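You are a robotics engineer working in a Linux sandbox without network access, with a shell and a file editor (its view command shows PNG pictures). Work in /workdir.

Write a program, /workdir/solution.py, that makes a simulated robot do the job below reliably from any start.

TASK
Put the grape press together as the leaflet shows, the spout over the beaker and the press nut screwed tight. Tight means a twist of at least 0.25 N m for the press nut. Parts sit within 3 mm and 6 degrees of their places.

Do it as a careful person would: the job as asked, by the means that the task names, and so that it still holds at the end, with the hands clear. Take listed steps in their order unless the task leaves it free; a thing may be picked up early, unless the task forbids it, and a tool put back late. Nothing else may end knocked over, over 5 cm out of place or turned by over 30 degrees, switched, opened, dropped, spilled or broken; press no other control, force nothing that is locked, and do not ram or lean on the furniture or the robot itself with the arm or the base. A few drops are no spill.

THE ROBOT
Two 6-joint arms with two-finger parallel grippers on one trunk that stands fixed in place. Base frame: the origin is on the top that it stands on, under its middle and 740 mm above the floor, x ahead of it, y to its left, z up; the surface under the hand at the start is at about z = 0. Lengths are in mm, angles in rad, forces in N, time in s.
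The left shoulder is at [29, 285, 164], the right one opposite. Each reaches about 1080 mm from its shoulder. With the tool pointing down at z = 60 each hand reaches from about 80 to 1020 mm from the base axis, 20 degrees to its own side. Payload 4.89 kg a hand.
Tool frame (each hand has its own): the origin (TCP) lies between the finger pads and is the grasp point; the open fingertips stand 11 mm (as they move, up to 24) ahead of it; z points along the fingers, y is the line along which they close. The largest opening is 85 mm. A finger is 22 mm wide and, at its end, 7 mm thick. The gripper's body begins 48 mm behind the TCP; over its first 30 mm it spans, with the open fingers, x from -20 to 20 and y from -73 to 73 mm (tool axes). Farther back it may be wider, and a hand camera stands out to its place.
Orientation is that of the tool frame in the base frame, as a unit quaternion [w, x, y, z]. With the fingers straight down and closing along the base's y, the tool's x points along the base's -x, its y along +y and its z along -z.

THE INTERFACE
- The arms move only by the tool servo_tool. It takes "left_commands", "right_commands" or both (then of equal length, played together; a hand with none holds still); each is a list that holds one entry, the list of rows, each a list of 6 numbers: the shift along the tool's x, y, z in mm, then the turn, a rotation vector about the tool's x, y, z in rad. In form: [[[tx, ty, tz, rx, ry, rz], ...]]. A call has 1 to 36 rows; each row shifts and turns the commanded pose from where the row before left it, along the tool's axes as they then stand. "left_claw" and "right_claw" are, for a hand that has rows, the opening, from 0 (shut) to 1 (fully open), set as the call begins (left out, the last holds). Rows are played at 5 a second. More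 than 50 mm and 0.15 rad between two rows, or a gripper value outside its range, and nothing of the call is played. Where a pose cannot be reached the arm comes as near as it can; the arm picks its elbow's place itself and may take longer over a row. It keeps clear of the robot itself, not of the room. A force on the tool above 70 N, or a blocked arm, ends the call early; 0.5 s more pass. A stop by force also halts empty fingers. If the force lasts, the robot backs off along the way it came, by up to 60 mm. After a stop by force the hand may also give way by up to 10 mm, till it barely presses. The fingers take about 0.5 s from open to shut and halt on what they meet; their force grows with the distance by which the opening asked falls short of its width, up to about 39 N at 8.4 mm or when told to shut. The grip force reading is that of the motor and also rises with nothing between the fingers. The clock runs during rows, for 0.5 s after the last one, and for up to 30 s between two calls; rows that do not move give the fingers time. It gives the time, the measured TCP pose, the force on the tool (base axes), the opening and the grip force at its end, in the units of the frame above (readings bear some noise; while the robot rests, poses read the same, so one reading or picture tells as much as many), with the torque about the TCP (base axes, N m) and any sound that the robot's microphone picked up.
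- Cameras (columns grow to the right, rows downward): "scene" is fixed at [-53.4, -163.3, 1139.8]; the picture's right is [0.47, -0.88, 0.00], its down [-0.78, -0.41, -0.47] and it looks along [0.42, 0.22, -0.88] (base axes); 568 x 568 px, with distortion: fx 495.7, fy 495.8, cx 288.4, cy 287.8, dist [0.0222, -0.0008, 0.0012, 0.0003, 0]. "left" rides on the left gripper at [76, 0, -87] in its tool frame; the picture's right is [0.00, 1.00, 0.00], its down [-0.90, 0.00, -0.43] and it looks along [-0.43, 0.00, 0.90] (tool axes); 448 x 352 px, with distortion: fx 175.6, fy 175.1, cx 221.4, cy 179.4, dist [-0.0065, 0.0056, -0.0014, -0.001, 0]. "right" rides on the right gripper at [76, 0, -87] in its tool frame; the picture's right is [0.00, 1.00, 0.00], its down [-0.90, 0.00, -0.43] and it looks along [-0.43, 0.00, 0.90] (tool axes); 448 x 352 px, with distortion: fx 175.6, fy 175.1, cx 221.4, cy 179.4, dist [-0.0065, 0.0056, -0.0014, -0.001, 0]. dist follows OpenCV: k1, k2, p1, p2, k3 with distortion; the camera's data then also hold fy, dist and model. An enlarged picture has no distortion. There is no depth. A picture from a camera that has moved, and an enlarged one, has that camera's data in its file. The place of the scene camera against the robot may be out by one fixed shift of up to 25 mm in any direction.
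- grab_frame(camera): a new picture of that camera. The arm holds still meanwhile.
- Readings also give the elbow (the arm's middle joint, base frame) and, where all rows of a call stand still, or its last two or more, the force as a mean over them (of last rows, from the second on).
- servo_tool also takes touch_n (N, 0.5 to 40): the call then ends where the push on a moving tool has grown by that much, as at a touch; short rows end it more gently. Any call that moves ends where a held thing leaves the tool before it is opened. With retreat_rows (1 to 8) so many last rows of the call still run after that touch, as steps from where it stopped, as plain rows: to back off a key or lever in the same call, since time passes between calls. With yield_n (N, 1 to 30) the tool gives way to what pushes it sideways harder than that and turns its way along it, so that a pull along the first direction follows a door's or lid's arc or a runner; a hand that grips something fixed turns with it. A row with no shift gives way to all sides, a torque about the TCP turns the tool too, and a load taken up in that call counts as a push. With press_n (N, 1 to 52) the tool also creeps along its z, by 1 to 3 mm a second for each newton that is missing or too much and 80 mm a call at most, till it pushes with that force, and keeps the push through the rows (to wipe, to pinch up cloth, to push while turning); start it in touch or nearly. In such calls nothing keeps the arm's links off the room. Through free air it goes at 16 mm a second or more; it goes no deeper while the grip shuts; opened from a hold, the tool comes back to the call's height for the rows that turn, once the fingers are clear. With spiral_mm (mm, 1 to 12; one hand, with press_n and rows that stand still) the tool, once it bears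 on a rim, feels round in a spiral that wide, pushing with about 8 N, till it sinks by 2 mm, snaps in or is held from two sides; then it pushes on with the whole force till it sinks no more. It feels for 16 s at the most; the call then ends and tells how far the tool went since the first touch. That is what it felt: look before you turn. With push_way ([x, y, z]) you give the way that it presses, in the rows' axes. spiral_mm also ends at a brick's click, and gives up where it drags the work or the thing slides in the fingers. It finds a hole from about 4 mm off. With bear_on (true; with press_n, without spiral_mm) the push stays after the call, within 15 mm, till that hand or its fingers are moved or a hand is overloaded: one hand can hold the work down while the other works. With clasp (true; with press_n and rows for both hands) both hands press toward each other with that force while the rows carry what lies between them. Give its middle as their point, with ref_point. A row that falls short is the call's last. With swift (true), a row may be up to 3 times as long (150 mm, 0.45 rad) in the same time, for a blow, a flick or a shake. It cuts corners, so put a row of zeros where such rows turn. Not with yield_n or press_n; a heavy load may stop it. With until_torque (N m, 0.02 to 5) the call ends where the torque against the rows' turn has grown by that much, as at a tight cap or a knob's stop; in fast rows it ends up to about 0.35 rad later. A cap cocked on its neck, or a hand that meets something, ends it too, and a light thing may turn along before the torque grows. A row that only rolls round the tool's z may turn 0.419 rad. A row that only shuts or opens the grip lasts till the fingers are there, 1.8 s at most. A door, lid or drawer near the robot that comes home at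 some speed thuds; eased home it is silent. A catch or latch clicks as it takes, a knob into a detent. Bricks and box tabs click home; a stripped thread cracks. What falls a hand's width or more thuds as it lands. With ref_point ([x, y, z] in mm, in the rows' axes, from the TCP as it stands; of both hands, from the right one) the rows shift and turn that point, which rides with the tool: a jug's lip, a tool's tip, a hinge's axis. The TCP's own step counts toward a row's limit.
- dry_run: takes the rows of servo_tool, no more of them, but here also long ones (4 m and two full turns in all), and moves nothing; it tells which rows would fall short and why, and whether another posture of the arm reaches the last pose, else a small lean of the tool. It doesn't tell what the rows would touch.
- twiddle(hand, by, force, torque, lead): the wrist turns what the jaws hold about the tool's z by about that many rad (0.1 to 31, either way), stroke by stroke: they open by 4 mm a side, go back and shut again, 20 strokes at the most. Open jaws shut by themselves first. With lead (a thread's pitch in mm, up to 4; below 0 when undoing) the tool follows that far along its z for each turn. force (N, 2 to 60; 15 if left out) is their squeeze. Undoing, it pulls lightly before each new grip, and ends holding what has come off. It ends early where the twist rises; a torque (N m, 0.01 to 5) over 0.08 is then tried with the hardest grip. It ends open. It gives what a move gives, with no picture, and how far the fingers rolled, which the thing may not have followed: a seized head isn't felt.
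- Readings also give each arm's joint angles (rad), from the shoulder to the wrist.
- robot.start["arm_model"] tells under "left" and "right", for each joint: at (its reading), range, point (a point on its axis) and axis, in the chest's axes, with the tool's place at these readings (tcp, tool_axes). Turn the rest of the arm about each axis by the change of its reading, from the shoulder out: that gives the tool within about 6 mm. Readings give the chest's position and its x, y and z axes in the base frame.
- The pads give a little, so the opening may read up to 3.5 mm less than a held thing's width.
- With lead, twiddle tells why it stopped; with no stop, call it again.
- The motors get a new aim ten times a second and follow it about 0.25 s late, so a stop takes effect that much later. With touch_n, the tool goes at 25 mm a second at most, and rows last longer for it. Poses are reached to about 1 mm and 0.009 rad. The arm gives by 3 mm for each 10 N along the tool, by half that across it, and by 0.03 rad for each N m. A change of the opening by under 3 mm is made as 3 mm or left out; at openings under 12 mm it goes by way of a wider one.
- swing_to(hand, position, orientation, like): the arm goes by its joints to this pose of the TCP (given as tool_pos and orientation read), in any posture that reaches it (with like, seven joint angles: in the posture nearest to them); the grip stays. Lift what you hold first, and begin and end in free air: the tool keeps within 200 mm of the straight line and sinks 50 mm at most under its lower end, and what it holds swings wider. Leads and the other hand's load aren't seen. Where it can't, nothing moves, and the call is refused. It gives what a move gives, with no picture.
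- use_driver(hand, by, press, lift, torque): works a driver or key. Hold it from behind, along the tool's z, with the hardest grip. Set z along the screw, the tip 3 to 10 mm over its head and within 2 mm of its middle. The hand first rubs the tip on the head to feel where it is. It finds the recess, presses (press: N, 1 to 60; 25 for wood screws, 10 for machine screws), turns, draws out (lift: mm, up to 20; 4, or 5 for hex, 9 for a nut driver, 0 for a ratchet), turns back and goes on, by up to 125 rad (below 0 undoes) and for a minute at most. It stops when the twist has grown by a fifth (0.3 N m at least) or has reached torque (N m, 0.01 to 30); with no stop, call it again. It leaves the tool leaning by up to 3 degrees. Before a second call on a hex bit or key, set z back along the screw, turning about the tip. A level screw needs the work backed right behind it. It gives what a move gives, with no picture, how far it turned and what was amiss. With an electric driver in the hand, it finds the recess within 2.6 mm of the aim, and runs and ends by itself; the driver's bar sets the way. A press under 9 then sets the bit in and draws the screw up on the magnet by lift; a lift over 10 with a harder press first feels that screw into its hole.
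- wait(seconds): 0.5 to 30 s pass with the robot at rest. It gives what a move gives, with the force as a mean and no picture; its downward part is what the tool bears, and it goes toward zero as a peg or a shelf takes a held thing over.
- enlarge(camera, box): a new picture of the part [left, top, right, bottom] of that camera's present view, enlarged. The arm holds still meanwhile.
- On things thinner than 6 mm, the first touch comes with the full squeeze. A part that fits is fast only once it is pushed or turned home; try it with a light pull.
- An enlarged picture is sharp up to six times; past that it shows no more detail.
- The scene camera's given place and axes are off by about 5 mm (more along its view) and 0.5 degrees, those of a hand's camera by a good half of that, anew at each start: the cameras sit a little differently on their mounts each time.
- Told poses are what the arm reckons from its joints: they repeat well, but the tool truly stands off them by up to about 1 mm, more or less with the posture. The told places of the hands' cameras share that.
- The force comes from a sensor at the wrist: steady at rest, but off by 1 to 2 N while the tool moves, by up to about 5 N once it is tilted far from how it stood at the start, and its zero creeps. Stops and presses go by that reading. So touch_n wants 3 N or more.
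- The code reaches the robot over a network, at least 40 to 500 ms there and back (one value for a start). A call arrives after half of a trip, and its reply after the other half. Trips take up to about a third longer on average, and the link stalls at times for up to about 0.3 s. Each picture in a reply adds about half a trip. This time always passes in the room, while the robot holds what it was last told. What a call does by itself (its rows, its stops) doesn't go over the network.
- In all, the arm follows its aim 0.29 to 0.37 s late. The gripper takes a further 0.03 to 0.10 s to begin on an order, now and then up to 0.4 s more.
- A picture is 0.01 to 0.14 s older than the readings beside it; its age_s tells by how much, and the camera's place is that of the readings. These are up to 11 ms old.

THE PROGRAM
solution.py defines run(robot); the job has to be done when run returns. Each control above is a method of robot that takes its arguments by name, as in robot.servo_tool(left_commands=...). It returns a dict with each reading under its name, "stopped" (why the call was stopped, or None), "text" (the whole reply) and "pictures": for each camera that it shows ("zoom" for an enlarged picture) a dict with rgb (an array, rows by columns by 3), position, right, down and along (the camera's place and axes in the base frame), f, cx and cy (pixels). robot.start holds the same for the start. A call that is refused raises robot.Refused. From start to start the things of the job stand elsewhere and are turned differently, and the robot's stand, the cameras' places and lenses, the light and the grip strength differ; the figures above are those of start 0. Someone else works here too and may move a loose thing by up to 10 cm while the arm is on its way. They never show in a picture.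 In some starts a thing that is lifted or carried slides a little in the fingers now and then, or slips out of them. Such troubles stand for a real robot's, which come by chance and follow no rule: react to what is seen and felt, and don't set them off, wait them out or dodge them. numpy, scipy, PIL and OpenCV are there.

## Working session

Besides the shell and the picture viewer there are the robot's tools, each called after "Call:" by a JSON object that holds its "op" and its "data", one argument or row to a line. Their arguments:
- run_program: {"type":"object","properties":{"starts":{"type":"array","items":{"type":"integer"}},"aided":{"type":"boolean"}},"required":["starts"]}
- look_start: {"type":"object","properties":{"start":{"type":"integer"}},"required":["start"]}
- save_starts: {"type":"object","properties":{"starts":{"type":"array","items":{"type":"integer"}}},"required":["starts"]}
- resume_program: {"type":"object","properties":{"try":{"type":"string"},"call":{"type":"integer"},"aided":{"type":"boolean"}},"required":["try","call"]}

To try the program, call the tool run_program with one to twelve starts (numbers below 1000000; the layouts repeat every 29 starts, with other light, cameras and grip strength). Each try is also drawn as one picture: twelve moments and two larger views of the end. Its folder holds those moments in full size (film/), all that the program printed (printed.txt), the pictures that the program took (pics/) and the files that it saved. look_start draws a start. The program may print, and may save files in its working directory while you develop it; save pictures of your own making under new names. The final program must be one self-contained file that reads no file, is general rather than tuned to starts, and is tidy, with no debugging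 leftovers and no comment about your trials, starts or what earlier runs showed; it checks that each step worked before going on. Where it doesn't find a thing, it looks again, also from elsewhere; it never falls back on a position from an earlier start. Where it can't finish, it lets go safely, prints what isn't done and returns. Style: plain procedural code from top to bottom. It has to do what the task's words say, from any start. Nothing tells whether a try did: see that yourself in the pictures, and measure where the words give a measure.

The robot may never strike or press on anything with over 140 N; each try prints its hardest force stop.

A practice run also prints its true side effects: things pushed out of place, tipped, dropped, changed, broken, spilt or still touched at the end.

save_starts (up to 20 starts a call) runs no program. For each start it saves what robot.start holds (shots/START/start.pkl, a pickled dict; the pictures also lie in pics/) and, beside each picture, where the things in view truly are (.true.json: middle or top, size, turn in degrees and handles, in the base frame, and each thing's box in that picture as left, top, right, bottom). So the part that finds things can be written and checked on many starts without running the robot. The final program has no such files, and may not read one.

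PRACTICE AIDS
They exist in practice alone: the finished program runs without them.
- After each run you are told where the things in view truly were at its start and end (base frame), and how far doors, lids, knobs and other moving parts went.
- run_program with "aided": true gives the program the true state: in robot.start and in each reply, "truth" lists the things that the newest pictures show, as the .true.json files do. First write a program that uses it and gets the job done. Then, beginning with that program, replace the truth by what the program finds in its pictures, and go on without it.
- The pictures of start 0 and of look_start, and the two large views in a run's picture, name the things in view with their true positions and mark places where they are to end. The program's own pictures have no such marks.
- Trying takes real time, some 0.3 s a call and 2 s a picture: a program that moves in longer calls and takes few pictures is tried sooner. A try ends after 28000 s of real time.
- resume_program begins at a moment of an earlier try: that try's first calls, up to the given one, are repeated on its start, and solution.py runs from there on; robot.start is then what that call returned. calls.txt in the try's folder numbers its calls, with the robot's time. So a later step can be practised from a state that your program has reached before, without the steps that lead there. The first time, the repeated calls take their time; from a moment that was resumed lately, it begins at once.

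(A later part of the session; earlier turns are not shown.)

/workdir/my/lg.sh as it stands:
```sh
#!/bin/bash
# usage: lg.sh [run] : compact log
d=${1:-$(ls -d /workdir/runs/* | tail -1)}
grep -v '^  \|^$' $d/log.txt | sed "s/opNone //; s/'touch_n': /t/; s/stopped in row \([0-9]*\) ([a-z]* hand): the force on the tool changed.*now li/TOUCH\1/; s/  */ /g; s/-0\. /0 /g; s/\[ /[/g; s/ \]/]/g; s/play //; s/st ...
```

Call:
{"op": "run_program", "data": {
  "starts": [34,69,77,80,83,86,68,67,75,100,102,103]
}}

```text
start 34: the program ran to its end; ended at 1336 s after 763 calls; force stops 0; side effects: pressed on wall left with the arm or base; picture: runs/033_start34/film.png
truly, at the start (base frame, mm): press stand middle [300.0, -5.0, 112.0], turned -88.0 degrees; juice pan middle [423.0, 330.0, 27.0], turned 4.0 degrees; top hoop middle [227.0, 365.0, 23.0], turned -165.0 degrees; enamel beaker middle [497.0, 119.0, 32.0], turned -73.0 degrees; thrust washer middle [240.0, 226.0, 25.0], turned -86.0 degrees; stave middle [450.0, -205.0, 64.0], turned -93.0 degrees; stave middle [447.0, -261.0, 64.0], turned -93.0 degrees; stave middle [444.0, -317.0, 64.0], turned -93.0 degrees; stave middle [440.0, -373.0, 64.0], turned -93.0 degrees; stave middle [437.0, -429.0, 64.0], turned -93.0 degrees; stave middle [505.0, -208.0, 64.0], turned -93.0 degrees; stave middle [502.0, -264.0, 64.0], turned -93.0 degrees; stave middle [498.0, -320.0, 64.0], turned -93.0 degrees; stave middle [495.0, -376.0, 64.0], turned -93.0 degrees; stave middle [492.0, -432.0, 64.0], turned -93.0 degrees; strainer disc middle [353.0, -227.0, 23.0], turned -93.0 degrees
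truly, at the end (base frame, mm): press stand middle [300.0, -5.0, 112.0], turned -88.0 degrees; juice pan middle [326.0, -5.0, 87.0], turned -88.0 degrees; top hoop middle [340.0, -3.0, 173.0], turned 163.0 degrees; enamel beaker middle [214.0, -7.0, 39.0], turned -52.0 degrees; thrust washer middle [340.0, -3.0, 201.0], turned -115.0 degrees; stave middle [298.0, 25.0, 129.0], turned -124.0 degrees; stave middle [323.0, 45.0, 129.0], turned -160.0 degrees; stave middle [355.0, 46.0, 129.0], turned -16.0 degrees; stave middle [382.0, 28.0, 129.0], turned 128.0 degrees; stave middle [393.0, -2.0, 129.0], turned 92.0 degrees; stave middle [384.0, -33.0, 129.0], turned -124.0 degrees; stave middle [359.0, -53.0, 129.0], turned -160.0 degrees; stave middle [327.0, -55.0, 129.0], turned -16.0 degrees; stave middle [300.0, -36.0, 129.0], turned 128.0 degrees; stave middle [289.0, -6.0, 129.0], turned 92.0 degrees; strainer disc middle [341.0, -3.0, 91.0], turned -4.0 degrees
washer: the left hand was stopped in row 6 (left hand): the arm was blocked (forearm on something outside); th
washer: the left hand was stopped in row 6 (left hand): the arm was blocked (forearm on something outside); th
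nut: the nut is no longer where it was
The press is put together and its nut is tight.

start 69: the program ran to its end; ended at 1128 s after 775 calls; force stops 0; side effects: none; picture: runs/033_start69/film.png
truly, at the start (base frame, mm): press stand middle [282.0, 134.0, 112.0], turned -89.0 degrees; juice pan middle [383.0, 553.0, 27.0], turned -93.0 degrees; top hoop middle [185.0, 581.0, 18.0], turned 89.0 degrees; enamel beaker middle [437.0, 310.0, 38.0], turned 146.0 degrees; thrust washer middle [189.0, 374.0, 25.0], turned -93.0 degrees; stave middle [390.0, -48.0, 64.0], turned -90.0 degrees; stave middle [390.0, -104.0, 64.0], turned -90.0 degrees; stave middle [390.0, -160.0, 64.0], turned -90.0 degrees; stave middle [390.0, -216.0, 64.0], turned -90.0 degrees; stave middle [390.0, -272.0, 64.0], turned -90.0 degrees; stave middle [445.0, -48.0, 64.0], turned -90.0 degrees; stave middle [445.0, -104.0, 64.0], turned -90.0 degrees; stave middle [445.0, -160.0, 64.0], turned -90.0 degrees; stave middle [445.0, -216.0, 64.0], turned -90.0 degrees; stave middle [445.0, -272.0, 64.0], turned -90.0 degrees; strainer disc middle [295.0, -75.0, 23.0], turned -90.0 degrees
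truly, at the end (base frame, mm): press stand middle [283.0, 134.0, 112.0], turned -89.0 degrees; juice pan middle [308.0, 135.0, 87.0], turned -88.0 degrees; top hoop middle [323.0, 136.0, 173.0], turned 27.0 degrees; enamel beaker middle [197.0, 133.0, 39.0], turned 147.0 degrees; thrust washer middle [323.0, 134.0, 201.0], turned -101.0 degrees; stave middle [279.0, 165.0, 129.0], turned -124.0 degrees; stave middle [304.0, 184.0, 129.0], turned -160.0 degrees; stave middle [337.0, 186.0, 129.0], turned 164.0 degrees; stave middle [363.0, 167.0, 129.0], turned -52.0 degrees; stave middle [374.0, 137.0, 129.0], turned -88.0 degrees; stave middle [365.0, 106.0, 129.0], turned -124.0 degrees; stave middle [340.0, 86.0, 129.0], turned -160.0 degrees; stave middle [308.0, 85.0, 129.0], turned 164.0 degrees; stave middle [281.0, 103.0, 129.0], turned -52.0 degrees; stave middle [270.0, 134.0, 129.0], turned -88.0 degrees; strainer disc middle [322.0, 134.0, 91.0], turned -44.0 degrees
The press is put together and its nut is tight.

start 77: the program ran to its end; ended at 1036 s after 766 calls; force stops 0; side effects: none; picture: runs/033_start77/film.png
truly, at the start (base frame, mm): press stand middle [226.0, 75.0, 112.0], turned 92.0 degrees; juice pan middle [440.0, 400.0, 27.0], turned 0.0 degrees; top hoop middle [219.0, 478.0, 19.0], turned -57.0 degrees; enamel beaker middle [480.0, 242.0, 38.0], turned -90.0 degrees; thrust washer middle [250.0, 310.0, 25.0], turned -90.0 degrees; stave middle [440.0, -98.0, 64.0], turned -90.0 degrees; stave middle [440.0, -154.0, 64.0], turned -90.0 degrees; stave middle [440.0, -210.0, 64.0], turned -90.0 degrees; stave middle [440.0, -266.0, 64.0], turned -90.0 degrees; stave middle [440.0, -322.0, 64.0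], turned -90.0 degrees; stave middle [495.0, -98.0, 64.0], turned -90.0 degrees; stave middle [495.0, -154.0, 64.0], turned -90.0 degrees; stave middle [495.0, -210.0, 64.0], turned -90.0 degrees; stave middle [495.0, -266.0, 64.0], turned -90.0 degrees; stave middle [495.0, -322.0, 64.0], turned -90.0 degrees; strainer disc middle [345.0, -125.0, 23.0], turned -90.0 degrees
truly, at the end (base frame, mm): press stand middle [296.0, 60.0, 112.0], turned 90.0 degrees; juice pan middle [269.0, 60.0, 87.0], turned 91.0 degrees; top hoop middle [257.0, 60.0, 173.0], turned -117.0 degrees; enamel beaker middle [381.0, 61.0, 39.0], turned -90.0 degrees; thrust washer middle [256.0, 59.0, 201.0], turned -159.0 degrees; stave middle [298.0, 30.0, 129.0], turned -124.0 degrees; stave middle [272.0, 10.0, 129.0], turned -161.0 degrees; stave middle [239.0, 9.0, 129.0], turned 163.0 degrees; stave middle [212.0, 90.0, 129.0], turned -125.0 degrees; stave middle [237.0, 109.0, 129.0], turned -161.0 degrees; stave middle [270.0, 110.0, 129.0], turned 163.0 degrees; stave middle [297.0, 92.0, 129.0], turned -53.0 degrees; stave middle [307.0, 61.0, 129.0], turned 92.0 degrees; strainer disc middle [255.0, 59.0, 91.0], turned -7.0 degrees; pressing plate middle [255.0, 60.0, 127.0], turned -53.0 degrees; spacer block middle [256.0, 60.0, 188.0], turned 79.0 degrees
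The press is put together and its nut is tight.

start 80: the program ran to its end; ended at 1210 s after 747 calls; force stops 0; side effects: none; picture: runs/033_start80/film.png
truly, at the start (base frame, mm): press stand middle [350.0, 70.0, 112.0], turned -90.0 degrees; juice pan middle [420.0, 415.0, 27.0], turned 5.0 degrees; top hoop middle [252.0, 512.0, 21.0], turned -175.0 degrees; enamel beaker middle [434.0, 236.0, 38.0], turned -101.0 degrees; thrust washer middle [239.0, 308.0, 25.0], turned -85.0 degrees; stave middle [469.0, -126.0, 64.0], turned -95.0 degrees; stave middle [465.0, -181.0, 64.0], turned -95.0 degrees; stave middle [460.0, -237.0, 64.0], turned -95.0 degrees; stave middle [456.0, -293.0, 64.0], turned -95.0 degrees; stave middle [451.0, -349.0, 64.0], turned -95.0 degrees; stave middle [524.0, -130.0, 64.0], turned -95.0 degrees; stave middle [519.0, -186.0, 64.0], turned -95.0 degrees; stave middle [515.0, -242.0, 64.0], turned -95.0 degrees; stave middle [511.0, -297.0, 64.0], turned -95.0 degrees; stave middle [506.0, -353.0, 64.0], turned -95.0 degrees; strainer disc middle [219.0, -111.0, 21.0], turned 100.0 degrees
truly, at the end (base frame, mm): press stand middle [350.0, 70.0, 112.0], turned -90.0 degrees; juice pan middle [376.0, 69.0, 87.0], turned -90.0 degrees; top hoop middle [390.0, 70.0, 173.0], turned 144.0 degrees; enamel beaker middle [264.0, 70.0, 39.0], turned -96.0 degrees; thrust washer middle [390.0, 70.0, 201.0], turned -87.0 degrees; stave middle [348.0, 100.0, 129.0], turned -126.0 degrees; stave middle [374.0, 119.0, 129.0], turned -162.0 degrees; stave middle [407.0, 119.0, 129.0], turned 162.0 degrees; stave middle [433.0, 100.0, 129.0], turned -54.0 degrees; stave middle [443.0, 69.0, 129.0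], turned 90.0 degrees; stave middle [433.0, 38.0, 129.0], turned -126.0 degrees; stave middle [407.0, 19.0, 129.0], turned -162.0 degrees; stave middle [374.0, 19.0, 129.0], turned 162.0 degrees; stave middle [348.0, 38.0, 129.0], turned -54.0 degrees; stave middle [338.0, 69.0, 129.0], turned 90.0 degrees; strainer disc middle [390.0, 70.0, 91.0], turned -23.0 degrees
block: the block is no longer where it was
The press is put together and its nut is tight.

start 83: the program ran to its end; ended at 1051 s after 634 calls; force stops 0; side effects: none; picture: runs/033_start83/film.png
truly, at the start (base frame, mm): press stand middle [350.0, -30.0, 112.0], turned -90.0 degrees; juice pan middle [422.0, 317.0, 27.0], turned 7.0 degrees; top hoop middle [193.0, 316.0, 23.0], turned 81.0 degrees; enamel beaker middle [499.0, 143.0, 38.0], turned 114.0 degrees; thrust washer middle [245.0, 204.0, 25.0], turned -83.0 degrees; stave middle [440.0, -198.0, 64.0], turned -90.0 degrees; stave middle [440.0, -254.0, 64.0], turned -90.0 degrees; stave middle [440.0, -310.0, 64.0], turned -90.0 degrees; stave middle [440.0, -366.0, 64.0], turned -90.0 degrees; stave middle [440.0, -422.0, 64.0], turned -90.0 degrees; stave middle [495.0, -198.0, 64.0], turned -90.0 degrees; stave middle [495.0, -254.0, 64.0], turned -90.0 degrees; stave middle [495.0, -310.0, 64.0], turned -90.0 degrees; stave middle [495.0, -366.0, 64.0], turned -90.0 degrees; stave middle [495.0, -422.0, 64.0], turned -90.0 degrees; strainer disc middle [345.0, -225.0, 23.0], turned -90.0 degrees
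truly, at the end (base frame, mm): press stand middle [350.0, -30.0, 112.0], turned -90.0 degrees; juice pan middle [376.0, -31.0, 87.0], turned -90.0 degrees; top hoop middle [193.0, 316.0, 23.0], turned 81.0 degrees; enamel beaker middle [265.0, -30.0, 39.0], turned 114.0 degrees; thrust washer middle [245.0, 204.0, 25.0], turned -83.0 degrees; stave middle [444.0, -198.0, 64.0], turned -90.0 degrees; stave middle [406.0, 19.0, 129.0], turned 162.0 degrees; stave middle [433.0, 1.0, 129.0], turned -54.0 degrees; stave middle [443.0, -30.0, 129.0], turned 90.0 degrees; stave middle [434.0, -61.0, 129.0], turned 55.0 degrees; stave middle [407.0, -80.0, 129.0], turned -162.0 degrees; stave middle [375.0, -80.0, 129.0], turned 163.0 degrees; stave middle [349.0, -62.0, 129.0], turned -54.0 degrees; stave middle [338.0, -31.0, 129.0], turned 90.0 degrees; stave middle [409.0, -149.0, 23.0], turned -10.0 degrees; strainer disc middle [390.0, -31.0, 92.0], turned -14.0 degrees
stave: the right hand was stopped in row 15 (right hand): the held thing left the tool; the commanded pose is 
stave: neither hand can take it
stave: neither hand can take it
stave: neither hand can take it
stave: neither hand can take it
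stave: neither hand can take it
stave: neither hand can take it
stave: neither hand can take it
stave: neither hand can take it
stave: neither hand can take it
Stopped: the stave could not be put in its place. Not done: stave, stave, hoop, plate, block, block, washer, n

start 86: the program ran to its end; ended at 1121 s after 740 calls; force stops 0; side effects: none; picture: runs/033_start86/film.png
truly, at the start (base frame, mm): press stand middle [275.0, 118.0, 112.0], turned 91.0 degrees; juice pan middle [439.0, 445.0, 27.0], turned 0.0 degrees; enamel beaker middle [460.0, 293.0, 38.0], turned 159.0 degrees; stave middle [440.0, -48.0, 64.0], turned -90.0 degrees; stave middle [440.0, -104.0, 64.0], turned -90.0 degrees; stave middle [440.0, -160.0, 64.0], turned -90.0 degrees; stave middle [440.0, -216.0, 64.0], turned -90.0 degrees; stave middle [440.0, -272.0, 64.0], turned -90.0 degrees; stave middle [495.0, -48.0, 64.0], turned -90.0 degrees; stave middle [495.0, -104.0, 64.0], turned -90.0 degrees; stave middle [495.0, -160.0, 64.0], turned -90.0 degrees; stave middle [495.0, -216.0, 64.0], turned -90.0 degrees; stave middle [495.0, -272.0, 64.0], turned -90.0 degrees; strainer disc middle [345.0, -75.0, 23.0], turned -90.0 degrees; pressing plate middle [340.0, -324.0, 38.0], turned -42.0 degrees; spacer block middle [180.0, -116.0, 20.0], turned -40.0 degrees
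truly, at the end (base frame, mm): press stand middle [275.0, 118.0, 112.0], turned 91.0 degrees; juice pan middle [249.0, 118.0, 87.0], turned 91.0 degrees; enamel beaker middle [360.0, 119.0, 39.0], turned -170.0 degrees; stave middle [440.0, -49.0, 64.0], turned -90.0 degrees; stave middle [441.0, -105.0, 64.0], turned -90.0 degrees; stave middle [445.0, -160.0, 64.0], turned -90.0 degrees; stave middle [441.0, -217.0, 64.0], turned -90.0 degrees; stave middle [418.0, -164.0, 61.0], turned -76.0 degrees; stave middle [495.0, -48.0, 64.0], turned -90.0 degrees; stave middle [496.0, -104.0, 64.0], turned -90.0 degrees; stave middle [249.0, 168.0, 129.0], turned 163.0 degrees; stave middle [276.0, 150.0, 129.0], turned -53.0 degrees; stave middle [287.0, 119.0, 129.0], turned -89.0 degrees; strainer disc middle [234.0, 117.0, 92.0], turned -7.0 degrees; pressing plate middle [340.0, -324.0, 38.0], turned -42.0 degrees; spacer block middle [180.0, -116.0, 20.0], turned -40.0 degrees
stave: the right hand cannot reach that far
stave: the right hand cannot reach that far
stave: the stave would not go on
stave: the right hand cannot reach that far
stave: the right hand cannot reach that far
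stave: the right hand cannot reach that far
stave: the right hand was stopped in row 18 (right hand): the held thing left the tool; the commanded pose is 
stave: the right hand cannot reach that far
stave: the right hand cannot reach that far
stave: the stave was not found
stave: the right hand cannot reach that far
Stopped: the stave could not be put in its place. Not done: stave, stave, stave, stave, stave, stave, stave, h

start 68: the program ran to its end; ended at 1163 s after 845 calls; force stops 0; side effects: none; picture: runs/033_start68/film.png
truly, at the start (base frame, mm): press stand middle [335.0, 75.0, 112.0], turned -84.0 degrees; juice pan middle [426.0, 434.0, 27.0], turned 6.0 degrees; enamel beaker middle [536.0, 79.0, 24.0], turned 74.0 degrees; stave middle [456.0, -108.0, 64.0], turned -89.0 degrees; stave middle [457.0, -164.0, 64.0], turned -89.0 degrees; stave middle [458.0, -220.0, 64.0], turned -89.0 degrees; stave middle [459.0, -276.0, 64.0], turned -89.0 degrees; stave middle [460.0, -332.0, 64.0], turned -89.0 degrees; stave middle [511.0, -107.0, 64.0], turned -89.0 degrees; stave middle [512.0, -163.0, 64.0], turned -89.0 degrees; stave middle [513.0, -219.0, 64.0], turned -89.0 degrees; stave middle [514.0, -275.0, 64.0], turned -89.0 degrees; stave middle [515.0, -331.0, 64.0], turned -89.0 degrees; strainer disc middle [362.0, -136.0, 23.0], turned -89.0 degrees; pressing plate middle [303.0, -354.0, 42.0], turned -89.0 degrees; spacer block middle [204.0, -337.0, 21.0], turned -177.0 degrees
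truly, at the end (base frame, mm): press stand middle [335.0, 76.0, 112.0], turned -84.0 degrees; juice pan middle [360.0, 78.0, 87.0], turned -85.0 degrees; top hoop middle [374.0, 80.0, 173.0], turned -76.0 degrees; enamel beaker middle [250.0, 67.0, 39.0], turned 110.0 degrees; thrust washer middle [374.0, 80.0, 201.0], turned -138.0 degrees; stave middle [330.0, 106.0, 129.0], turned -121.0 degrees; stave middle [355.0, 127.0, 129.0], turned -157.0 degrees; stave middle [387.0, 130.0, 129.0], turned 167.0 degrees; stave middle [414.0, 113.0, 129.0], turned 131.0 degrees; stave middle [427.0, 83.0, 129.0], turned 96.0 degrees; stave middle [420.0, 52.0, 129.0], turned -121.0 degrees; stave middle [396.0, 31.0, 129.0], turned -157.0 degrees; stave middle [363.0, 28.0, 129.0], turned 167.0 degrees; stave middle [335.0, 44.0, 129.0], turned -49.0 degrees; stave middle [323.0, 75.0, 129.0], turned 95.0 degrees; strainer disc middle [374.0, 79.0, 91.0], turned -17.0 degrees
pan: the left hand was stopped in row 6 (left hand): the held thing left the tool; the commanded pose is now t
stave: the right hand was stopped in row 5 (right hand): the held thing left the tool; the commanded pose is n
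block: the block is no longer where it was
The press is put together and its nut is tight.

start 67: the program ran to its end; ended at 1102 s after 739 calls; force stops 0; side effects: none; picture: runs/033_start67/film.png
truly, at the start (base frame, mm): press stand middle [326.0, 31.0, 112.0], turned -87.0 degrees; juice pan middle [395.0, 372.0, 27.0], turned -3.0 degrees; top hoop middle [224.0, 427.0, 23.0], turned 103.0 degrees; enamel beaker middle [455.0, 194.0, 38.0], turned 6.0 degrees; thrust washer middle [202.0, 290.0, 25.0], turned -93.0 degrees; stave middle [393.0, -148.0, 64.0], turned -85.0 degrees; stave middle [397.0, -204.0, 64.0], turned -85.0 degrees; stave middle [402.0, -260.0, 64.0], turned -85.0 degrees; stave middle [407.0, -316.0, 64.0], turned -85.0 degrees; stave middle [412.0, -372.0, 64.0], turned -85.0 degrees; stave middle [447.0, -144.0, 64.0], turned -85.0 degrees; stave middle [452.0, -200.0, 64.0], turned -85.0 degrees; stave middle [457.0, -255.0, 64.0], turned -85.0 degrees; stave middle [462.0, -311.0, 64.0], turned -85.0 degrees; stave middle [467.0, -367.0, 64.0], turned -85.0 degrees; strainer disc middle [300.0, -183.0, 23.0], turned -85.0 degrees
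truly, at the end (base frame, mm): press stand middle [326.0, 31.0, 112.0], turned -87.0 degrees; juice pan middle [352.0, 33.0, 87.0], turned -88.0 degrees; top hoop middle [366.0, 34.0, 173.0], turned 39.0 degrees; enamel beaker middle [240.0, 28.0, 39.0], turned 23.0 degrees; thrust washer middle [366.0, 33.0, 201.0], turned -109.0 degrees; stave middle [323.0, 63.0, 129.0], turned -124.0 degrees; stave middle [348.0, 83.0, 129.0], turned -160.0 degrees; stave middle [381.0, 84.0, 129.0], turned 164.0 degrees; stave middle [407.0, 66.0, 129.0], turned 128.0 degrees; stave middle [419.0, 36.0, 129.0], turned 93.0 degrees; stave middle [410.0, 5.0, 129.0], turned -124.0 degrees; stave middle [384.0, -15.0, 129.0], turned -160.0 degrees; stave middle [352.0, -16.0, 129.0], turned 164.0 degrees; stave middle [325.0, 1.0, 129.0], turned 128.0 degrees; stave middle [314.0, 32.0, 129.0], turned 92.0 degrees; strainer disc middle [366.0, 33.0, 91.0], turned 3.0 degrees
washer: the left hand was stopped in row 8 (left hand): the arm was blocked; the commanded pose is now the mea
The press is put together and its nut is tight.

start 75: the program ran to its end; ended at 1306 s after 788 calls; force stops 0; side effects: none; picture: runs/033_start75/film.png
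truly, at the start (base frame, mm): press stand middle [310.0, 125.0, 112.0], turned -96.0 degrees; juice pan middle [392.0, 454.0, 27.0], turned 0.0 degrees; top hoop middle [216.0, 526.0, 23.0], turned 157.0 degrees; enamel beaker middle [406.0, 296.0, 38.0], turned -149.0 degrees; thrust washer middle [203.0, 362.0, 25.0], turned -90.0 degrees; stave middle [390.0, -48.0, 64.0], turned -90.0 degrees; stave middle [390.0, -104.0, 64.0], turned -90.0 degrees; stave middle [390.0, -160.0, 64.0], turned -90.0 degrees; stave middle [390.0, -216.0, 64.0], turned -90.0 degrees; stave middle [390.0, -272.0, 64.0], turned -90.0 degrees; stave middle [445.0, -48.0, 64.0], turned -90.0 degrees; stave middle [445.0, -104.0, 64.0], turned -90.0 degrees; stave middle [445.0, -160.0, 64.0], turned -90.0 degrees; stave middle [445.0, -216.0, 64.0], turned -90.0 degrees; stave middle [445.0, -272.0, 64.0], turned -90.0 degrees; strainer disc middle [295.0, -75.0, 23.0], turned -90.0 degrees
truly, at the end (base frame, mm): press stand middle [310.0, 125.0, 112.0], turned -96.0 degrees; juice pan middle [335.0, 122.0, 87.0], turned -95.0 degrees; top hoop middle [351.0, 121.0, 173.0], turned 120.0 degrees; enamel beaker middle [225.0, 133.0, 39.0], turned -126.0 degrees; thrust washer middle [350.0, 121.0, 201.0], turned -71.0 degrees; stave middle [310.0, 155.0, 129.0], turned -131.0 degrees; stave middle [338.0, 172.0, 129.0], turned -167.0 degrees; stave middle [370.0, 169.0, 129.0], turned 157.0 degrees; stave middle [395.0, 148.0, 129.0], turned -58.0 degrees; stave middle [402.0, 117.0, 129.0], turned -95.0 degrees; stave middle [389.0, 87.0, 129.0], turned -131.0 degrees; stave middle [362.0, 70.0, 129.0], turned -167.0 degrees; stave middle [330.0, 73.0, 129.0], turned 157.0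 degrees; stave middle [305.0, 94.0, 129.0], turned -58.0 degrees; stave middle [298.0, 125.0, 129.0], turned -95.0 degrees; strainer disc middle [351.0, 121.0, 91.0], turned 15.0 degrees
strainer: the right hand was stopped in row 3 (right hand): the held thing left the tool; the commanded pose i
nut: the left hand was stopped in row 3 (left hand): the held thing left the tool; the commanded pose is now t
The press is put together and its nut is tight.

start 100: the program ran to its end; ended at 2730 s after 1468 calls; force stops 0; side effects: none; picture: runs/033_start100/film.png
truly, at the start (base frame, mm): press stand middle [343.0, 74.0, 112.0], turned -88.0 degrees; juice pan middle [442.0, 409.0, 27.0], turned 2.0 degrees; top hoop middle [213.0, 503.0, 18.0], turned -159.0 degrees; enamel beaker middle [468.0, 257.0, 38.0], turned 26.0 degrees; thrust washer middle [255.0, 314.0, 25.0], turned -88.0 degrees; stave middle [464.0, -100.0, 64.0], turned -90.0 degrees; stave middle [464.0, -156.0, 64.0], turned -90.0 degrees; stave middle [464.0, -212.0, 64.0], turned -90.0 degrees; stave middle [464.0, -268.0, 64.0], turned -90.0 degrees; stave middle [464.0, -324.0, 64.0], turned -90.0 degrees; stave middle [519.0, -100.0, 64.0], turned -90.0 degrees; stave middle [519.0, -156.0, 64.0], turned -90.0 degrees; stave middle [519.0, -212.0, 64.0], turned -90.0 degrees; stave middle [519.0, -268.0, 64.0], turned -90.0 degrees; stave middle [519.0, -324.0, 64.0], turned -90.0 degrees; strainer disc middle [369.0, -127.0, 23.0], turned -90.0 degrees
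truly, at the end (base frame, mm): press stand middle [343.0, 74.0, 112.0], turned -88.0 degrees; juice pan middle [368.0, 75.0, 87.0], turned -88.0 degrees; enamel beaker middle [258.0, 71.0, 39.0], turned 42.0 degrees; thrust washer middle [255.0, 314.0, 25.0], turned -88.0 degrees; stave middle [365.0, 124.0, 129.0], turned -161.0 degrees; stave middle [398.0, 125.0, 129.0], turned 164.0 degrees; stave middle [425.0, 107.0, 129.0], turned -51.0 degrees; stave middle [435.0, 77.0, 129.0], turned -88.0 degrees; stave middle [426.0, 46.0, 129.0], turned 56.0 degrees; stave middle [401.0, 25.0, 129.0], turned -160.0 degrees; stave middle [423.0, -17.0, 49.0], turned -156.0 degrees; stave middle [369.0, 25.0, 129.0], turned 164.0 degrees; stave middle [342.0, 43.0, 129.0], turned -52.0 degrees; stave middle [331.0, 73.0, 129.0], turned 92.0 degrees; strainer disc middle [383.0, 75.0, 92.0], turned -21.0 degrees; pressing plate middle [383.0, -263.0, 42.0], turned -91.0 degrees
stave: the right hand was stopped in row 11 (right hand): the held thing left the tool; the commanded pose is 
stave: the stave was not found
stave: the stave was not found
stave: the fingers missed the stave
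stave: the stave was not found
stave: the stave was not found
stave: the stave was not found
stave: the right hand was stopped in row 5 (right hand): the held thing left the tool; the commanded pose is n
stave: the stave was not found
stave: the right hand was stopped in row 5 (right hand): the held thing left the tool; the commanded pose is n
Stopped: the stave could not be put in its place. Not done: stave, hoop, plate, block, block, washer, nut.

start 102: the program ran to its end; ended at 1128 s after 756 calls; force stops 0; side effects: none; picture: runs/033_start102/film.png
truly, at the start (base frame, mm): press stand middle [350.0, 70.0, 112.0], turned -90.0 degrees; juice pan middle [440.0, 400.0, 27.0], turned 0.0 degrees; top hoop middle [225.0, 507.0, 18.0], turned 58.0 degrees; enamel beaker middle [431.0, 214.0, 38.0], turned -52.0 degrees; thrust washer middle [250.0, 310.0, 25.0], turned -90.0 degrees; stave middle [466.0, -112.0, 64.0], turned -90.0 degrees; stave middle [466.0, -168.0, 64.0], turned -90.0 degrees; stave middle [466.0, -224.0, 64.0], turned -90.0 degrees; stave middle [465.0, -280.0, 64.0], turned -90.0 degrees; stave middle [465.0, -336.0, 64.0], turned -90.0 degrees; stave middle [521.0, -112.0, 64.0], turned -90.0 degrees; stave middle [521.0, -168.0, 64.0], turned -90.0 degrees; stave middle [521.0, -224.0, 64.0], turned -90.0 degrees; stave middle [520.0, -280.0, 64.0], turned -90.0 degrees; stave middle [520.0, -336.0, 64.0], turned -90.0 degrees; strainer disc middle [371.0, -138.0, 23.0], turned -90.0 degrees
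truly, at the end (base frame, mm): press stand middle [350.0, 70.0, 112.0], turned -90.0 degrees; juice pan middle [375.0, 69.0, 87.0], turned -89.0 degrees; top hoop middle [390.0, 71.0, 173.0], turned 11.0 degrees; enamel beaker middle [264.0, 70.0, 39.0], turned -34.0 degrees; thrust washer middle [390.0, 70.0, 201.0], turned -134.0 degrees; stave middle [347.0, 100.0, 129.0], turned -125.0 degrees; stave middle [373.0, 119.0, 129.0], turned -162.0 degrees; stave middle [405.0, 120.0, 129.0], turned 162.0 degrees; stave middle [432.0, 101.0, 129.0], turned -53.0 degrees; stave middle [443.0, 70.0, 129.0], turned 91.0 degrees; stave middle [433.0, 39.0, 129.0], turned -125.0 degrees; stave middle [407.0, 20.0, 129.0], turned -161.0 degrees; stave middle [374.0, 19.0, 129.0], turned 163.0 degrees; stave middle [348.0, 38.0, 129.0], turned -54.0 degrees; stave middle [337.0, 69.0, 129.0], turned 90.0 degrees; strainer disc middle [390.0, 69.0, 91.0], turned -22.0 degrees
The press is put together and its nut is tight.

start 103: the program ran to its end; ended at 1147 s after 804 calls; force stops 0; side effects: none; picture: runs/033_start103/film.png
truly, at the start (base frame, mm): press stand middle [350.0, 70.0, 112.0], turned -90.0 degrees; juice pan middle [442.0, 411.0, 27.0], turned -174.0 degrees; enamel beaker middle [503.0, 252.0, 38.0], turned 71.0 degrees; thrust washer middle [250.0, 310.0, 25.0], turned -90.0 degrees; stave middle [436.0, -98.0, 64.0], turned -89.0 degrees; stave middle [437.0, -154.0, 64.0], turned -89.0 degrees; stave middle [438.0, -210.0, 64.0], turned -89.0 degrees; stave middle [439.0, -266.0, 64.0], turned -89.0 degrees; stave middle [440.0, -322.0, 64.0], turned -89.0 degrees; stave middle [491.0, -97.0, 64.0], turned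 -89.0 degrees; stave middle [492.0, -153.0, 64.0], turned -89.0 degrees; stave middle [493.0, -209.0, 64.0], turned -89.0 degrees; stave middle [494.0, -265.0, 64.0], turned -89.0 degrees; stave middle [495.0, -321.0, 64.0], turned -89.0 degrees; strainer disc middle [334.0, -131.0, 23.0], turned 159.0 degrees; pressing plate middle [343.0, -297.0, 42.0], turned 175.0 degrees
truly, at the end (base frame, mm): press stand middle [350.0, 70.0, 112.0], turned -90.0 degrees; juice pan middle [374.0, 70.0, 87.0], turned -90.0 degrees; top hoop middle [389.0, 71.0, 173.0], turned 147.0 degrees; enamel beaker middle [264.0, 69.0, 39.0], turned 71.0 degrees; thrust washer middle [389.0, 70.0, 202.0], turned -123.0 degrees; stave middle [347.0, 101.0, 129.0], turned -126.0 degrees; stave middle [373.0, 121.0, 129.0], turned -162.0 degrees; stave middle [405.0, 121.0, 129.0], turned 162.0 degrees; stave middle [431.0, 101.0, 129.0], turned -54.0 degrees; stave middle [441.0, 71.0, 129.0], turned 91.0 degrees; stave middle [432.0, 40.0, 129.0], turned -126.0 degrees; stave middle [406.0, 21.0, 129.0], turned -162.0 degrees; stave middle [373.0, 21.0, 129.0], turned 162.0 degrees; stave middle [347.0, 40.0, 129.0], turned -54.0 degrees; stave middle [337.0, 70.0, 129.0], turned 90.0 degrees; strainer disc middle [390.0, 69.0, 92.0], turned -101.0 degrees
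nut: neither hand can take it
nut: neither hand can take it
nut: neither hand can take it
nut: neither hand can take it
nut: neither hand can take it
nut: neither hand can take it
nut: neither hand can take it
nut: neither hand can take it
nut: neither hand can take it
Stopped: the nut could not be put in its place. Not done: nut.
```

```bash
cd /workdir; f(){ my/lg.sh runs/033_start$1 | grep -v "settle\|stand v"; }; echo == 34; f 34 | grep "wall"; f 34 | sed -n '/STEP 18/,/STEP 19/p' | cut -c1-420 | grep -v "^.*fit#.*hoop" | head -32; f 34 | sed -n '/STEP 19/,$p' | cut -c1-200 | head -14; echo == 67;  f 67 | sed -n '/STEP 18/,/STEP 19/p' | cut -c1-420 | head -14
```

```text
== 34
[48 t80] wall 583.0 rack [469.8 -318.8 13.4] rv[0.3 0.1 87.]
[581 t988] === STEP 18 washer 0
[584 t995] loose v138 was3.5(239,225) nut1.8(325,159)
[584 t995] sight washer left [238.9 224.6 25.]
[587 t998] fit#111 washer v[139] s0.98 [239.4 225.5 21.5] tilt2.3 d[0.5 0.9 7.5] rv[1.2 1.9 -4.6]
[589 t1003] left n7 op85.0 {} -> [213.7 165.1 294.8] F[0. -0.9 0.1] w85.3 g0.0 stopped in row 6 (left hand): the arm was blocked (forearm on something outside); the commanded pose is now th 
[589 t1003] GOFAIL from [318.2 185.4 294.6] rv[41.8 174.7 0.] via [array([119.4, 145.5, 295.])] at [213.7 165.1 294.8] rv[-60.4 -169.2 -1.1] [0.569, -0.553, 0.0, 2.094, 1.534, 1.58, -0.117] time_s: 1002.8 | left_tool_pos: [213.7, 165.1, 294.8] | left_orientation: [-0.003, 0.336, 0.942, 0.006] | left_wrist_force: [0.0, -0.9, 0.1] | left_moment: [0.1, -0.01, -0.03] | left_gripper_width: 85.3 | left_gripper_force: 0.0 |
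[589 t1003] PRINT washer: the left hand was stopped in row 6 (left hand): the arm was blocked (forearm on something outside); the commanded pose is now the measured one
[591 t1006] loose v140 nut1.4(347,172)
[593 t1009] loose v141 was3.9(239,226) nut2.7(323,160)
[593 t1009] sight washer left [239.2 225.6 25.]
[596 t1013] fit#112 washer v[142] s0.98 [239.4 225.9 21.8] tilt2.6 d[0.1 0.3 7.8] rv[-0.7 2.5 0.1]
[598 t1017] left n6 op85.0 {} -> [216. 161.5 295.7] F[-1.1 -0.9 -0.7] w85.3 g0.2 stopped in row 6 (left hand): the arm was blocked (forearm on something outside); the commanded pose is now th 
[598 t1017] GOFAIL from [319.5 265.9 294.3] rv[-44.3 174.4 0.2] via [array([199.5, 145.9, 295.])] at [216. 161.5 295.7] rv[-16.5 178.8 0.5] [0.574, -0.548, 0.0, 2.093, 1.546, 1.58, 0.757] time_s: 1017.3 | left_tool_pos: [216.0, 161.5, 295.7] | left_orientation: [0.004, -0.092, 0.996, 0.003] | left_wrist_force: [-1.1, -0.9, -0.7] | left_moment: [0.12, -0.17, -0.02] | left_gripper_width: 85.3 | left_gripper_force: 0.2 
[598 t1017] PRINT washer: the left hand was stopped in row 6 (left hand): the arm was blocked (forearm on something outside); the commanded pose is now the measured one
[600 t1020] loose v143 nut2.7(323,160) was1.7(239,223)
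[600 t1020] sight washer left [239.5 223.1 25.]
[603 t1024] fit#113 washer v[144] s0.99 [239.5 226.2 21.6] tilt2.7 d[0. 3.1 7.6] rv[-1.7 -2.1 0.4]
[606 t1029] fit#114 washer v[144, 145] s0.75 [239.3 226.2 22.5] tilt0.8 d[-0.1 -0.1 0.8] rv[2.3 2.7 0.4]
[608 t1029] plan left washer c1.6 dry2 cpu0.4 at[241.3 225.5 46.3] z[-0.3 0.1 -1.] roll-0.1 strain0.0 put[341.2 -4.7 222.8] z[-0.2 0.2 -1.] roll0.0
[611 t1036] fit#115 washer v[146] s0.88 [239.7 225.6 21.8] tilt0.6 d[0.4 -0.6 -0.6] rv[-0.1 -0.2 0]
[615 t1043] left n5 {t5.0} -> [241.9 225. 45.4] F[-0.1 -0.5 1.2] w54.1 g0.1 
[616 t1046] left n1 op0.0 {} -> [241.9 225. 45.4] F[-0.3 -0.4 1.1] w38.8 g25.7 
[621 t1054] fit#116 washer inhand v[147] s0.87 [-5. 0 23.] tilt161.5 d[-0.2 0. 0.4] rv[-0.6 -1.2 0]
[624 t1060] left n10 {t5.0} -> [342.3 -5.3 233.6] F[-1.3 -1. 0.5] w38.8 g25.4 
[625 t1061] left n1 {t10.0} -> [341.7 -4.9 227.8] F[-0.2 -1.5 0.6] w38.8 g25.2 
[626 t1063] left n7 {t4.0} -> [341.8 -5.2 224.1] F[-0.8 -1.2 0.5] w38.8 g26.0 TOUCH6 
[627 t1064] left n1 op46.8 {} -> [341.7 -5.2 223.9] F[-1.4 -1.1 0.] w47.3 g0.2 
[636 t1074] fit#119 washer v[149, 151] s0.85 [339.8 -3.5 199.4] tilt0.3 d[0.1 0.1 0.4] rv[0.1 0.2 0]
[636 t1074] === STEP 19 nut 0
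[636 t1074] === STEP 19 nut 0
[638 t1078] loose v152 nut2.0(324,158)
[638 t1078] sight nut left [324.2 157.5 36.]
[641 t1082] fit#120 nut v[153] s0.89 [322.9 159.5 9.5] tilt2.1 d[-1.3 1.9 -4.5] rv[0.1 2.1 4.5]
[644 t1087] fit#121 nut v[153, 154] s0.75 [324.2 159.8 14.] tilt0.9 d[1.1 0.2 4.6] rv[-0.5 -1.3 -0.2]
[646 t1087] plan left nut c1.8 dry2 cpu0.5 at[324.7 160. 47.6] z[0 0 -1.] roll-0.1 strain0.0 put[339.9 -3.5 248.7] z[0. 0. -1.] roll0.0
[649 t1095] fit#122 nut v[155] s0.01 [321.6 158. 14.] tilt0.9 d[-2.7 -1.5 -0.1] rv[0 0 0.3]
[649 t1095] PRINT nut: the nut is no longer where it was
[649 t1095] RECOVER left nut 44.9 [324.9 161.3 97.8] from None
[658 t1107] fit#124 nut v[156, 158] s0.20 [339.9 1.8 214.] tilt1.3 d[-0.2 -5.2 -1.] rv[-1.3 -0.9 103.4]
[660 t1112] loose v159 nut1.7(397,211)
[660 t1112] sight nut left [396.9 211.5 36.]
[663 t1116] fit#125 nut v[160] s0.88 [396.3 211.7 2.] tilt2.7 d[-0.6 0.2 -12.] rv[-2.3 1.4 2.5]
[666 t1121] fit#126 nut v[160, 161] s0.78 [396.7 213. 15.1] tilt0.1 d[0.1 0.8 13.2] rv[2.3 -1.3 0.1]
== 67
[587 t839] === STEP 18 washer 0
[590 t846] loose v139 was2.9(202,289) nut1.4(294,201)
[590 t846] sight washer left [202.3 288.9 25.]
[593 t848] fit#112 washer v[140] s0.95 [201.6 290.5 20.8] tilt1.2 d[-0.7 1.6 6.8] rv[-0.4 1.1 -0.7]
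[595 t852] left n8 op85.0 {} -> [152.6 160.5 295.4] F[0.2 -0.1 -0.2] w85.1 g0.0 stopped in row 8 (left hand): the arm was blocked; the commanded pose is now the measured one 
[595 t852] GOFAIL from [281.8 289.5 295.5] rv[-1.6 -179.5 -0.4] via [array([121.6, 130.5, 295.])] at [152.6 160.5 295.4] rv[65.5 167.4 0.4] [0.726, -0.628, 0.0, 2.124, 1.499, 1.576, -0.019] time_s: 852.1 | left_tool_pos: [152.6, 160.5, 295.4] | left_orientation: [0.002, 0.364, 0.931, 0.002] | left_wrist_force: [0.2, -0.1, -0.2] | left_moment: [-0.01, 0.01, 0.0] | left_gripper_width: 85.1 | left_gripper_force: 0.0 | l
[595 t852] PRINT washer: the left hand was stopped in row 8 (left hand): the arm was blocked; the commanded pose is now the measured one
[597 t855] loose v141 was2.9(202,289) nut1.6(294,202)
[599 t858] loose v142 was3.9(201,290) nut2.0(295,202)
[599 t858] sight washer left [201.3 290.1 25.]
[602 t861] fit#113 washer v[143] s0.95 [201.5 289.6 21.4] tilt1.0 d[0.2 -0.5 7.4] rv[-0.7 0.7 1.1]
[605 t865] fit#114 washer v[143, 144] s0.86 [201.6 289.7 22.7] tilt0.5 d[0.1 0.1 1.3] rv[1.1 -1. 1.3]
[607 t865] plan left washer c1.9 dry2 cpu0.5 at[207.1 286.6 44.5] z[-0.5 0.2 -0.9] roll0.2 strain0.0 put[370.2 29. 220.8] z[-0.4 0.4 -0.9] roll0.1
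[610 t871] fit#115 washer v[145] s0.92 [201.6 289.9 22.] tilt0.6 d[0. 0.2 -0.6] rv[-0.1 -0.3 0]
```

```bash
cd /workdir && f(){ my/lg.sh runs/033_start$1 | grep -v "settle\|stand v"; }; echo == 103; f 103 | sed -n '/STEP 19/,$p' | cut -c1-200 | head -14; echo == 80;  f 80 | grep -B7 -A12 "no longer" | cut -c1-200;  echo == 68;  f 68 | grep -B7 "no longer" | cut -c1-200
```

```text
== 103
[648 t915] === STEP 19 nut 0
[650 t918] loose v149 nut1.5(309,190)
[650 t918] sight nut left [309.1 189.6 36.]
[653 t921] fit#120 nut v[150] s0.57 [330.4 175.7 -4.6] tilt3.9 d[21.4 -13.9 -18.6] rv[0.1 3.9 2.]
[656 t926] fit#121 nut v[150, 151] s0.44 [334.4 176. 4.1] tilt2.5 d[3.4 0.2 8.9] rv[0.2 -1.3 0.1]
[656 t926] PRINT nut: neither hand can take it
[656 t926] RECOVER left nut 84.8 [290.5 -23.9 296.4] from None
[664 t937] fit#123 nut v[152, 154] s0.22 [394.8 62.1 209.1] tilt3.1 d[-5.3 7.3 -5.9] rv[3.5 0.3 88.7]
[666 t942] loose v155 nut1.6(310,190)
[666 t942] sight nut left [310.4 190.1 36.]
[669 t945] fit#124 nut v[156] s0.60 [332.7 173.6 1.6] tilt9.2 d[22.3 -16.5 -12.4] rv[-8.6 -3.3 2.3]
[672 t949] fit#125 nut v[156, 157] s0.47 [332.3 175.8 1.2] tilt7.8 d[-0.3 2.2 0.] rv[7.9 10.9 0.3]
[672 t949] PRINT nut: neither hand can take it
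[672 t949] RECOVER left nut 84.8 [292.2 -24.7 294.6] from None
== 80
[508 t797] === STEP 16 block 0
[510 t802] loose v122 blo8.3(246,-357) blo7.2(248,-209) was3.4(239,308) nut1.3(283,198)
[510 t802] sight block right [246. -357. 32.]
[513 t805] fit#99 block v[123] s0.96 [246.2 -357.9 14.1] tilt1.6 d[0.2 -0.8 0.1] rv[-1.4 0.8 0.]
[516 t809] fit#100 block v[123, 124] s0.86 [246.4 -357.6 13.6] tilt0.5 d[0.2 0.3 -0.5] rv[0.9 -0.7 -0.7]
[518 t809] plan right block c1.7 dry2 cpu0.7 at[249.6 -357.4 42.] z[-0.4 0 -0.9] roll-0.2 strain0.0 put[392.1 72.2 183.5] z[-0.3 -0.3 -0.9] roll-0.0
[521 t815] fit#101 block v[125] s0.06 [251.5 -353.3 13.2] tilt0.6 d[5.1 4.3 -0.3] rv[-0.1 0.1 0]
[521 t815] PRINT block: the block is no longer where it was
[521 t815] RECOVER right block 64.0 [249.7 -356.8 92.4] from None
[530 t828] fit#103 block v[126, 128] s0.18 [387.8 68.2 150.7] tilt3.2 d[2.1 1.8 -4.4] rv[3.2 0.2 0]
[532 t832] loose v129 blo8.5(248,-209) blo6.9(336,-319) was3.4(239,308) nut1.3(283,198)
[532 t832] sight block right [247.5 -208.9 32.]
[535 t836] fit#104 block v[130] s0.96 [248.7 -210.7 14.1] tilt2.1 d[1.2 -1.8 0.1] rv[-0.4 2.1 0]
[538 t841] fit#105 block v[130, 131] s0.86 [249.1 -210.8 15.1] tilt0.6 d[0.3 -0.1 1.] rv[0.3 -1.5 0.9]
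[540 t841] plan right block c1.5 dry2 cpu0.6 at[251. -210.2 44.] z[-0.2 -0.1 -1.] roll0.1 strain0.0 put[391.1 71.3 183.9] z[-0.2 -0.2 -1.] roll-0.0
[543 t848] fit#106 block v[132] s0.89 [249.4 -210.4 14.3] tilt0.2 d[0.3 0.4 -0.8] rv[0.2 -0.4 0]
[545 t853] right n7 {t5.0} -> [250.9 -210. 43.3] F[0. 0.1 0.2] w64.0 g0.1 
[546 t855] right n1 op0.0 {} -> [250.9 -210.1 43.4] F[-0.2 0.2 0.5] w50.6 g26.4 
[551 t863] fit#107 block inhand v[133] s0.79 [-5.6 0.1 28.1] tilt165.8 d[0.2 0.2 0.3] rv[0. 0.1 0.]
[555 t870] right n10 {t5.0} -> [390.8 71.1 238.] F[0.1 -0.4 -0.4] w50.6 g26.7 
== 68
[627 t838] === STEP 17 block 1
[629 t843] loose v146 was3.6(246,325) nut3.0(332,261)
[629 t843] sight block right [199.1 -335.8 32.]
[632 t845] fit#129 block v[147] s0.86 [209.2 -336.8 12.3] tilt27.7 d[10.1 -1. -1.7] rv[1.2 -27.7 -1.9]
[635 t849] fit#130 block v[147, 148] s0.80 [209. -337.1 11.5] tilt27.7 d[-0.5 -0.4 -0.5] rv[-0.3 0 -1.8]
[643 t853] plan right block STOPGAP c7.8 dry8 cpu1.0 at[201.9 -332.1 37.9] z[-0.3 -0.6 -0.7] roll-0.0 strain0.0 put[307. -361. 40.6] z[-0.4 0.8 -0.5] roll0.2
[646 t859] fit#131 block v[149] s0.08 [208.4 -335.7 11.3] tilt27.7 d[-0.7 1.3 0.1] rv[-0.3 0 -0.2]
[646 t859] PRINT block: the block is no longer where it was
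```

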